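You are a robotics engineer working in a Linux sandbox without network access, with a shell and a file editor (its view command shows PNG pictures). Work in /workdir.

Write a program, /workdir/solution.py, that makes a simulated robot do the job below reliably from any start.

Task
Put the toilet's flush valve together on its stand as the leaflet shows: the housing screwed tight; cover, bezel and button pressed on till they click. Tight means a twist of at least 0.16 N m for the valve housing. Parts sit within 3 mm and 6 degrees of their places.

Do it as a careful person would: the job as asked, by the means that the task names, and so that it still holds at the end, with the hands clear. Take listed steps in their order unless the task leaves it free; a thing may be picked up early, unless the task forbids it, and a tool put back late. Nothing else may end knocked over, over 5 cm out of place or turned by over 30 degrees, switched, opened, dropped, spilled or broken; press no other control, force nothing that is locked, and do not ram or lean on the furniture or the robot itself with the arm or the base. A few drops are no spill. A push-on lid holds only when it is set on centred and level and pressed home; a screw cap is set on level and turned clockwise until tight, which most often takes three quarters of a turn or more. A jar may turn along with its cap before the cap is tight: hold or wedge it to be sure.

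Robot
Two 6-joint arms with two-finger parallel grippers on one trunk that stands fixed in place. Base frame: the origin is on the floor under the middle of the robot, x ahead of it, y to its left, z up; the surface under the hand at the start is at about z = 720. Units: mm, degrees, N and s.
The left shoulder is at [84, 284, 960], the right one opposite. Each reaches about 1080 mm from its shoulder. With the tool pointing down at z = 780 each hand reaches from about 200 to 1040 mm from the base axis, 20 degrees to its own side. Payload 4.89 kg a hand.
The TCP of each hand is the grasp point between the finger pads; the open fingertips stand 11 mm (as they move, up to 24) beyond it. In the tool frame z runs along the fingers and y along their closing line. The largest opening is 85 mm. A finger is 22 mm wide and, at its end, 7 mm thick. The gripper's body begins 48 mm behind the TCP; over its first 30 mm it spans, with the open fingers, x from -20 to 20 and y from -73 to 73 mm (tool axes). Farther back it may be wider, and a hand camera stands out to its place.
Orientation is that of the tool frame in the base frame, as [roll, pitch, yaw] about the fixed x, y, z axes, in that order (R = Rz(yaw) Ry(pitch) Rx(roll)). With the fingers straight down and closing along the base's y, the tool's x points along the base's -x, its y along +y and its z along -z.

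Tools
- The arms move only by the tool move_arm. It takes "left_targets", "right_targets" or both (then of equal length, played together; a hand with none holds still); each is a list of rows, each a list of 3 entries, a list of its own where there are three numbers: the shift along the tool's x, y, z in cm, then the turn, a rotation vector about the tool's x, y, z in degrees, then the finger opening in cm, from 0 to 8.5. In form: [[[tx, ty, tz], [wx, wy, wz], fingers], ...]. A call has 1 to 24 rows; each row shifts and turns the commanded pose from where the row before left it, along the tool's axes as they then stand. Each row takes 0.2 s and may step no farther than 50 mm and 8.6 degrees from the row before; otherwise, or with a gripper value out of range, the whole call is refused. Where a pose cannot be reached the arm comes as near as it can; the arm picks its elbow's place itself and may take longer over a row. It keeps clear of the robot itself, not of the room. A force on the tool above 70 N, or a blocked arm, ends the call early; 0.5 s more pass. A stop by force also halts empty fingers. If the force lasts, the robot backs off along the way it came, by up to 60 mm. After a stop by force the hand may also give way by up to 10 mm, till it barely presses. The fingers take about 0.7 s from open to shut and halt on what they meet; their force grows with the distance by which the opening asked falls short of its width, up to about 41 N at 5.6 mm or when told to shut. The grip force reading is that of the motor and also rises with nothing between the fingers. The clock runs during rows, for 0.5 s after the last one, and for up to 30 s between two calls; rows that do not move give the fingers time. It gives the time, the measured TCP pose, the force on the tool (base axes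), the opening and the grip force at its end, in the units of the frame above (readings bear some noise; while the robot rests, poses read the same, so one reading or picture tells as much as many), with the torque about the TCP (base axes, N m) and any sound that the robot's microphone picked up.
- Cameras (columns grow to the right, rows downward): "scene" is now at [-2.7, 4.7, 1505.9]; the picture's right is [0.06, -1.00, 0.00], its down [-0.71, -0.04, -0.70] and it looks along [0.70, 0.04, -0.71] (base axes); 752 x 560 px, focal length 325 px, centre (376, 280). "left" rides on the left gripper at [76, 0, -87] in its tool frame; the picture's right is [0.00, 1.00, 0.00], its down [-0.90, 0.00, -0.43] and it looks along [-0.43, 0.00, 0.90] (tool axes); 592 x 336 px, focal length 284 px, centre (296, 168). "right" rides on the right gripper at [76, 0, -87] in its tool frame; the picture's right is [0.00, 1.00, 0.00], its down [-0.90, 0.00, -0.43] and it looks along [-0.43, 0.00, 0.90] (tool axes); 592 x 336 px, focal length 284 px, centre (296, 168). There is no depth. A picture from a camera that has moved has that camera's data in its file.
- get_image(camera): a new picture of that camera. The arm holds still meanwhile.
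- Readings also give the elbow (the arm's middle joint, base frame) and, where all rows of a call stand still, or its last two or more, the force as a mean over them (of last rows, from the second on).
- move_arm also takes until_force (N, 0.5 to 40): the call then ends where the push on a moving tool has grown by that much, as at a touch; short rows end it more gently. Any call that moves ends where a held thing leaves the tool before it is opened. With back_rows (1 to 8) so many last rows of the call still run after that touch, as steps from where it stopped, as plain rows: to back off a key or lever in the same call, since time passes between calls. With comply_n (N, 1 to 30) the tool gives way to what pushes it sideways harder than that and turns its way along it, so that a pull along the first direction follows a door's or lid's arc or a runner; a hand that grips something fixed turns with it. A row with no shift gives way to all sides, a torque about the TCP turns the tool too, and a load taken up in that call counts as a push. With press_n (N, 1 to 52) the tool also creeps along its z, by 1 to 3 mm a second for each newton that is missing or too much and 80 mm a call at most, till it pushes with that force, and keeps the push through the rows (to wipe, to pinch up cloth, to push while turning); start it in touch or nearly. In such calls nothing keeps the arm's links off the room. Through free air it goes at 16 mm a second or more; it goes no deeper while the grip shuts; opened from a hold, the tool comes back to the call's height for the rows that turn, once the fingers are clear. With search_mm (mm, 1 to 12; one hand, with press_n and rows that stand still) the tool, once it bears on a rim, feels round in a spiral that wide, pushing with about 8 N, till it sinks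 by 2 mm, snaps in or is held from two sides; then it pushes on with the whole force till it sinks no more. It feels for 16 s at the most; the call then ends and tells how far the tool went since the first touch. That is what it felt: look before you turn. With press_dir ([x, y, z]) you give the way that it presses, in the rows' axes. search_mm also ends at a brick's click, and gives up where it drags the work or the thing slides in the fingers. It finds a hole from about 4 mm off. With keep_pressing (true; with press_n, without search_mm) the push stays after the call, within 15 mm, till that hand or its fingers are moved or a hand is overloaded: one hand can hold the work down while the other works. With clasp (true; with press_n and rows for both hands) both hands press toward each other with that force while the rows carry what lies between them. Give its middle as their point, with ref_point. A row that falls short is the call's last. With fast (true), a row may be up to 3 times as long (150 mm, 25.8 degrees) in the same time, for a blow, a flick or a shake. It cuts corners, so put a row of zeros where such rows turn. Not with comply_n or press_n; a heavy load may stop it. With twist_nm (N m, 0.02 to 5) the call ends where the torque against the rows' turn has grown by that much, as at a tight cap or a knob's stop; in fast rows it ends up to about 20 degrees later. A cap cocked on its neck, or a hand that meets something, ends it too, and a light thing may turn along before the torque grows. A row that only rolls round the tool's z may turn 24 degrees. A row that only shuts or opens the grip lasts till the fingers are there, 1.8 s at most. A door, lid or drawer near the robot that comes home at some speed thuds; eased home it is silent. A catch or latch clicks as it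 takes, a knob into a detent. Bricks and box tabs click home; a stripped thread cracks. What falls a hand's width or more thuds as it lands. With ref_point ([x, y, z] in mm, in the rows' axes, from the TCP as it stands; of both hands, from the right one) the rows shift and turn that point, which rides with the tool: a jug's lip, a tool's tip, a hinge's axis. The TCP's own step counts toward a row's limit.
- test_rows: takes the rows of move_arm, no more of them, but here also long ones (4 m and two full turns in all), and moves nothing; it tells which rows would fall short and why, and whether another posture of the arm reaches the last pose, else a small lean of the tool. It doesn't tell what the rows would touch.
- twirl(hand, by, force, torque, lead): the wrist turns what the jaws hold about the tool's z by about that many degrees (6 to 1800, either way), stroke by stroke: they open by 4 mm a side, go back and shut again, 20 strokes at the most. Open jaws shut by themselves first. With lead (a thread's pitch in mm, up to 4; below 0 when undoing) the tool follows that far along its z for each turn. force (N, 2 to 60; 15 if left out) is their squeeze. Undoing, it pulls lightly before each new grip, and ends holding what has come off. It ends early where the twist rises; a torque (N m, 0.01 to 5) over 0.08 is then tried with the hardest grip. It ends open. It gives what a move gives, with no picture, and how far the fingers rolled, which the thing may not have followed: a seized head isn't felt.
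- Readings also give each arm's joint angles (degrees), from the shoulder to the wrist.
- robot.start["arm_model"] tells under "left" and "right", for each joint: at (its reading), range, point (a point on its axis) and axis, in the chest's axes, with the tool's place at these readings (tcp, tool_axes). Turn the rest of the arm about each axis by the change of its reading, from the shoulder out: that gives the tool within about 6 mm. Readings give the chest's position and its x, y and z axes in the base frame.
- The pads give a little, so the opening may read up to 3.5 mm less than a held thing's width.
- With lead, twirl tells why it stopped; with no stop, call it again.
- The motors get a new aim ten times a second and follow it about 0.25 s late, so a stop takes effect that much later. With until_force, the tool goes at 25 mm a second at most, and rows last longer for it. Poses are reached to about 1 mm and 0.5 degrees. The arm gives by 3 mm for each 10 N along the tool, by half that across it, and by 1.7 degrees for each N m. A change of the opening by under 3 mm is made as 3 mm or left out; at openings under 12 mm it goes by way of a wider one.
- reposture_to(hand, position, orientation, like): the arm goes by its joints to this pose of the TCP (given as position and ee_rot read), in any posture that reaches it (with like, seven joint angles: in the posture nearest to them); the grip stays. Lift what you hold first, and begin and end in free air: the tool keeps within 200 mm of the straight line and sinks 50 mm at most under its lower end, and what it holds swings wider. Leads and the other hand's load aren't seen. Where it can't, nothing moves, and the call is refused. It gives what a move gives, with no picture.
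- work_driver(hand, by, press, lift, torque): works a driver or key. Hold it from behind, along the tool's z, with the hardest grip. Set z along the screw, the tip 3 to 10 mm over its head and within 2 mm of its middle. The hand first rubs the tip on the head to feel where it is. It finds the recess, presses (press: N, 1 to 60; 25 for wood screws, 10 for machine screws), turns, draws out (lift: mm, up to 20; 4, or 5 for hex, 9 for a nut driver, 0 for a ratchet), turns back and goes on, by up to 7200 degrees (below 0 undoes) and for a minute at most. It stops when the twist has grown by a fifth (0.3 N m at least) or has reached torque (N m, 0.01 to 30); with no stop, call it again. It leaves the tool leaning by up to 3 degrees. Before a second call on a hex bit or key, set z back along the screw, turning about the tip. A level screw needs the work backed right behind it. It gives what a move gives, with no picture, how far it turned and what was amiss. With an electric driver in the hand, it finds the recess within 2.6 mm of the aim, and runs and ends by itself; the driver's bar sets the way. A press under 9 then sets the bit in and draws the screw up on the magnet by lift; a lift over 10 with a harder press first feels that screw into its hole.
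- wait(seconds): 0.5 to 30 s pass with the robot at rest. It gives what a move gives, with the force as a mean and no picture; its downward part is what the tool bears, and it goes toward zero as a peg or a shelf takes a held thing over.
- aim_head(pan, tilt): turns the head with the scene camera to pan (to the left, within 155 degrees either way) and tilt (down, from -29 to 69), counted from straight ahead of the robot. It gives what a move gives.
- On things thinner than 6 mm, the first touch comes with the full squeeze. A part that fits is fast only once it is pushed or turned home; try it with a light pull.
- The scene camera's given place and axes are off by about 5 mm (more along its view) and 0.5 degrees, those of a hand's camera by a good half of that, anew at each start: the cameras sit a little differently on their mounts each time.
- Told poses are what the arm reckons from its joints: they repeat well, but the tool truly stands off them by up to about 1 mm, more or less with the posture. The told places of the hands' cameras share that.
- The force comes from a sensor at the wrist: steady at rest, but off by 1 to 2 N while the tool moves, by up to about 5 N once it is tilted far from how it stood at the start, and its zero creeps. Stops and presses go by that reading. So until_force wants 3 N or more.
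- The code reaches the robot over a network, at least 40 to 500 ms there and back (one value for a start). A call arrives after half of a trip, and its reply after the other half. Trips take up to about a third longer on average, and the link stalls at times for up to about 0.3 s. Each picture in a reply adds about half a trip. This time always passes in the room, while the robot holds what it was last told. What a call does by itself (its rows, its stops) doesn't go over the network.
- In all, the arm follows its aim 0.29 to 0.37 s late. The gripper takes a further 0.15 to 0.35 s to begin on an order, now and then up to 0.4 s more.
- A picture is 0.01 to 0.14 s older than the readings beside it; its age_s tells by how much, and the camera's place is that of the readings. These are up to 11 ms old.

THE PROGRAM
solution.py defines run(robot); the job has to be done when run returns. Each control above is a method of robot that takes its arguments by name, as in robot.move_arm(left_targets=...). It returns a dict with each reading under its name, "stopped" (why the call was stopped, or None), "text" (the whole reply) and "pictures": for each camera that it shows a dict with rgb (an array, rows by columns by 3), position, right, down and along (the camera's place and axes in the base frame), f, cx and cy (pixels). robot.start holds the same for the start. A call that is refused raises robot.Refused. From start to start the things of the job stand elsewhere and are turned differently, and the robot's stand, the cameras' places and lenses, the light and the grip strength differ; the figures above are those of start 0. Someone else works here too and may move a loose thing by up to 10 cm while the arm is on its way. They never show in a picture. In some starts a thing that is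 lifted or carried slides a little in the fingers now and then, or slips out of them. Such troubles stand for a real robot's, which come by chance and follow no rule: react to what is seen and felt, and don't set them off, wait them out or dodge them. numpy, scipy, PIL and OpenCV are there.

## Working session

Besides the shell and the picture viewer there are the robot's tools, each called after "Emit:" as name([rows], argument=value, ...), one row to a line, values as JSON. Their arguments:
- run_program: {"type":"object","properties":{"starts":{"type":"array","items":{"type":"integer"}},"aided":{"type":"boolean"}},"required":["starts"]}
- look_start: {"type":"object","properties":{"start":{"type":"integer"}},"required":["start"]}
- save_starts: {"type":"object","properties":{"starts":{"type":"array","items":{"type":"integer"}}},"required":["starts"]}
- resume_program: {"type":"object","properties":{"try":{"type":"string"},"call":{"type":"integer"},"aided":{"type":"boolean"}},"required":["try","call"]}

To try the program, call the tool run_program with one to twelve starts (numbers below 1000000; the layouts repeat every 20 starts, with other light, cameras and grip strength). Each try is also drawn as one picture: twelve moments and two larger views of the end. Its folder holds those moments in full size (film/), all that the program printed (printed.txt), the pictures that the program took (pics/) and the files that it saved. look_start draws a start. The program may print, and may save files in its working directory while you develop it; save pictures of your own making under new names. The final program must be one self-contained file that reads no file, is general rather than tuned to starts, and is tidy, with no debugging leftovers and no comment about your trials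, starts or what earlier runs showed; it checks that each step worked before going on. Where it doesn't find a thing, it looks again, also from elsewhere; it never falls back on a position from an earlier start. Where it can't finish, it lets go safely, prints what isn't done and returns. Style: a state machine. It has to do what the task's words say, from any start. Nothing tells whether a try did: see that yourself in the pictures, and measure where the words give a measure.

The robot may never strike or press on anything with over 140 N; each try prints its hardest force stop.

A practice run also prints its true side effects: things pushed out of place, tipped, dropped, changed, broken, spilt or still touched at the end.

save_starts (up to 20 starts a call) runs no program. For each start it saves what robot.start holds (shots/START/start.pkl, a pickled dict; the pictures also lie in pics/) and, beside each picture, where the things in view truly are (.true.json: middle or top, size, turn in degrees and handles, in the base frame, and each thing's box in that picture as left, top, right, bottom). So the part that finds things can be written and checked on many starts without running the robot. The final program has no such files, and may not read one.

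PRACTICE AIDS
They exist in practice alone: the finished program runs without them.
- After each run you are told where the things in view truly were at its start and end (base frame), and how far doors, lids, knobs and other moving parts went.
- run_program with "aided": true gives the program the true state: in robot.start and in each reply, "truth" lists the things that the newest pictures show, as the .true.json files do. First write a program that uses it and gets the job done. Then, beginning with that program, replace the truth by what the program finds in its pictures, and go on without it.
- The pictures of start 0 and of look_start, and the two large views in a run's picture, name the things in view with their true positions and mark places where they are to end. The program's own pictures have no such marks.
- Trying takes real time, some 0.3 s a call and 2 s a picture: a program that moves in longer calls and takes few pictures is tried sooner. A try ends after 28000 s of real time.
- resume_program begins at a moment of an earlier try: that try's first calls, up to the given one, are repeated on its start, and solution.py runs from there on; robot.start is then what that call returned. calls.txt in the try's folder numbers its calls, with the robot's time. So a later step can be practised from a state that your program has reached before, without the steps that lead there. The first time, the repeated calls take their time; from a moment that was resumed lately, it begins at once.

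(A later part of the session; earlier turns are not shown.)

View /workdir/pics/checks.jpg

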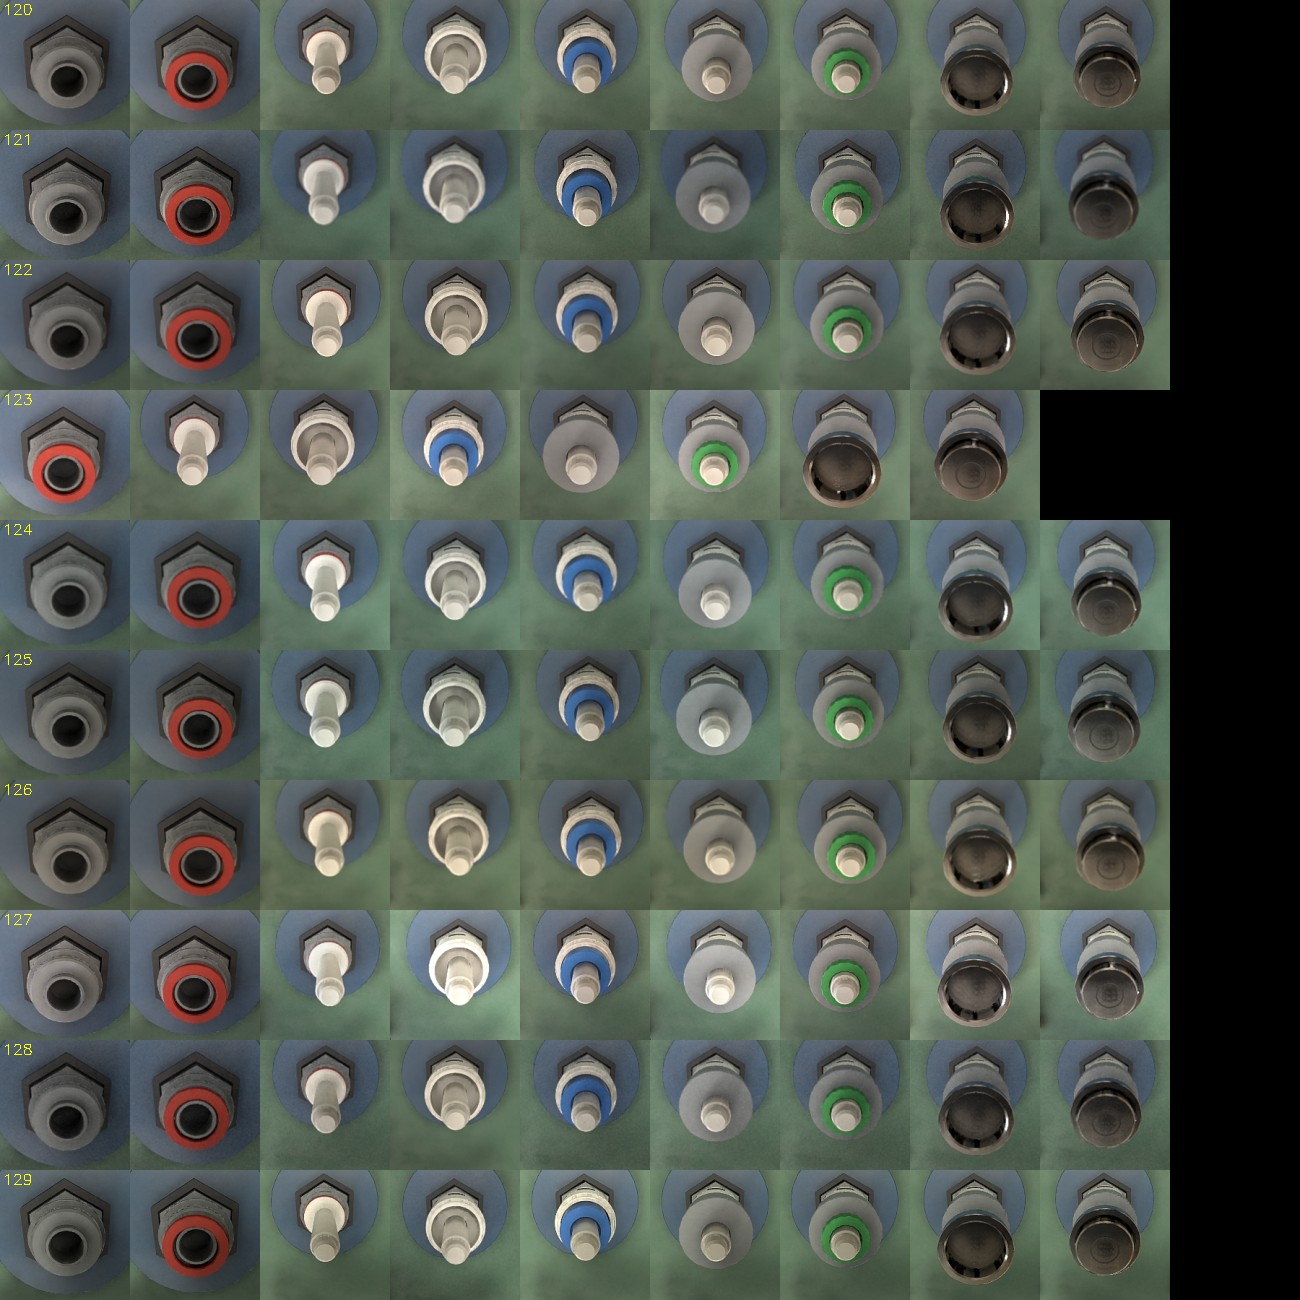

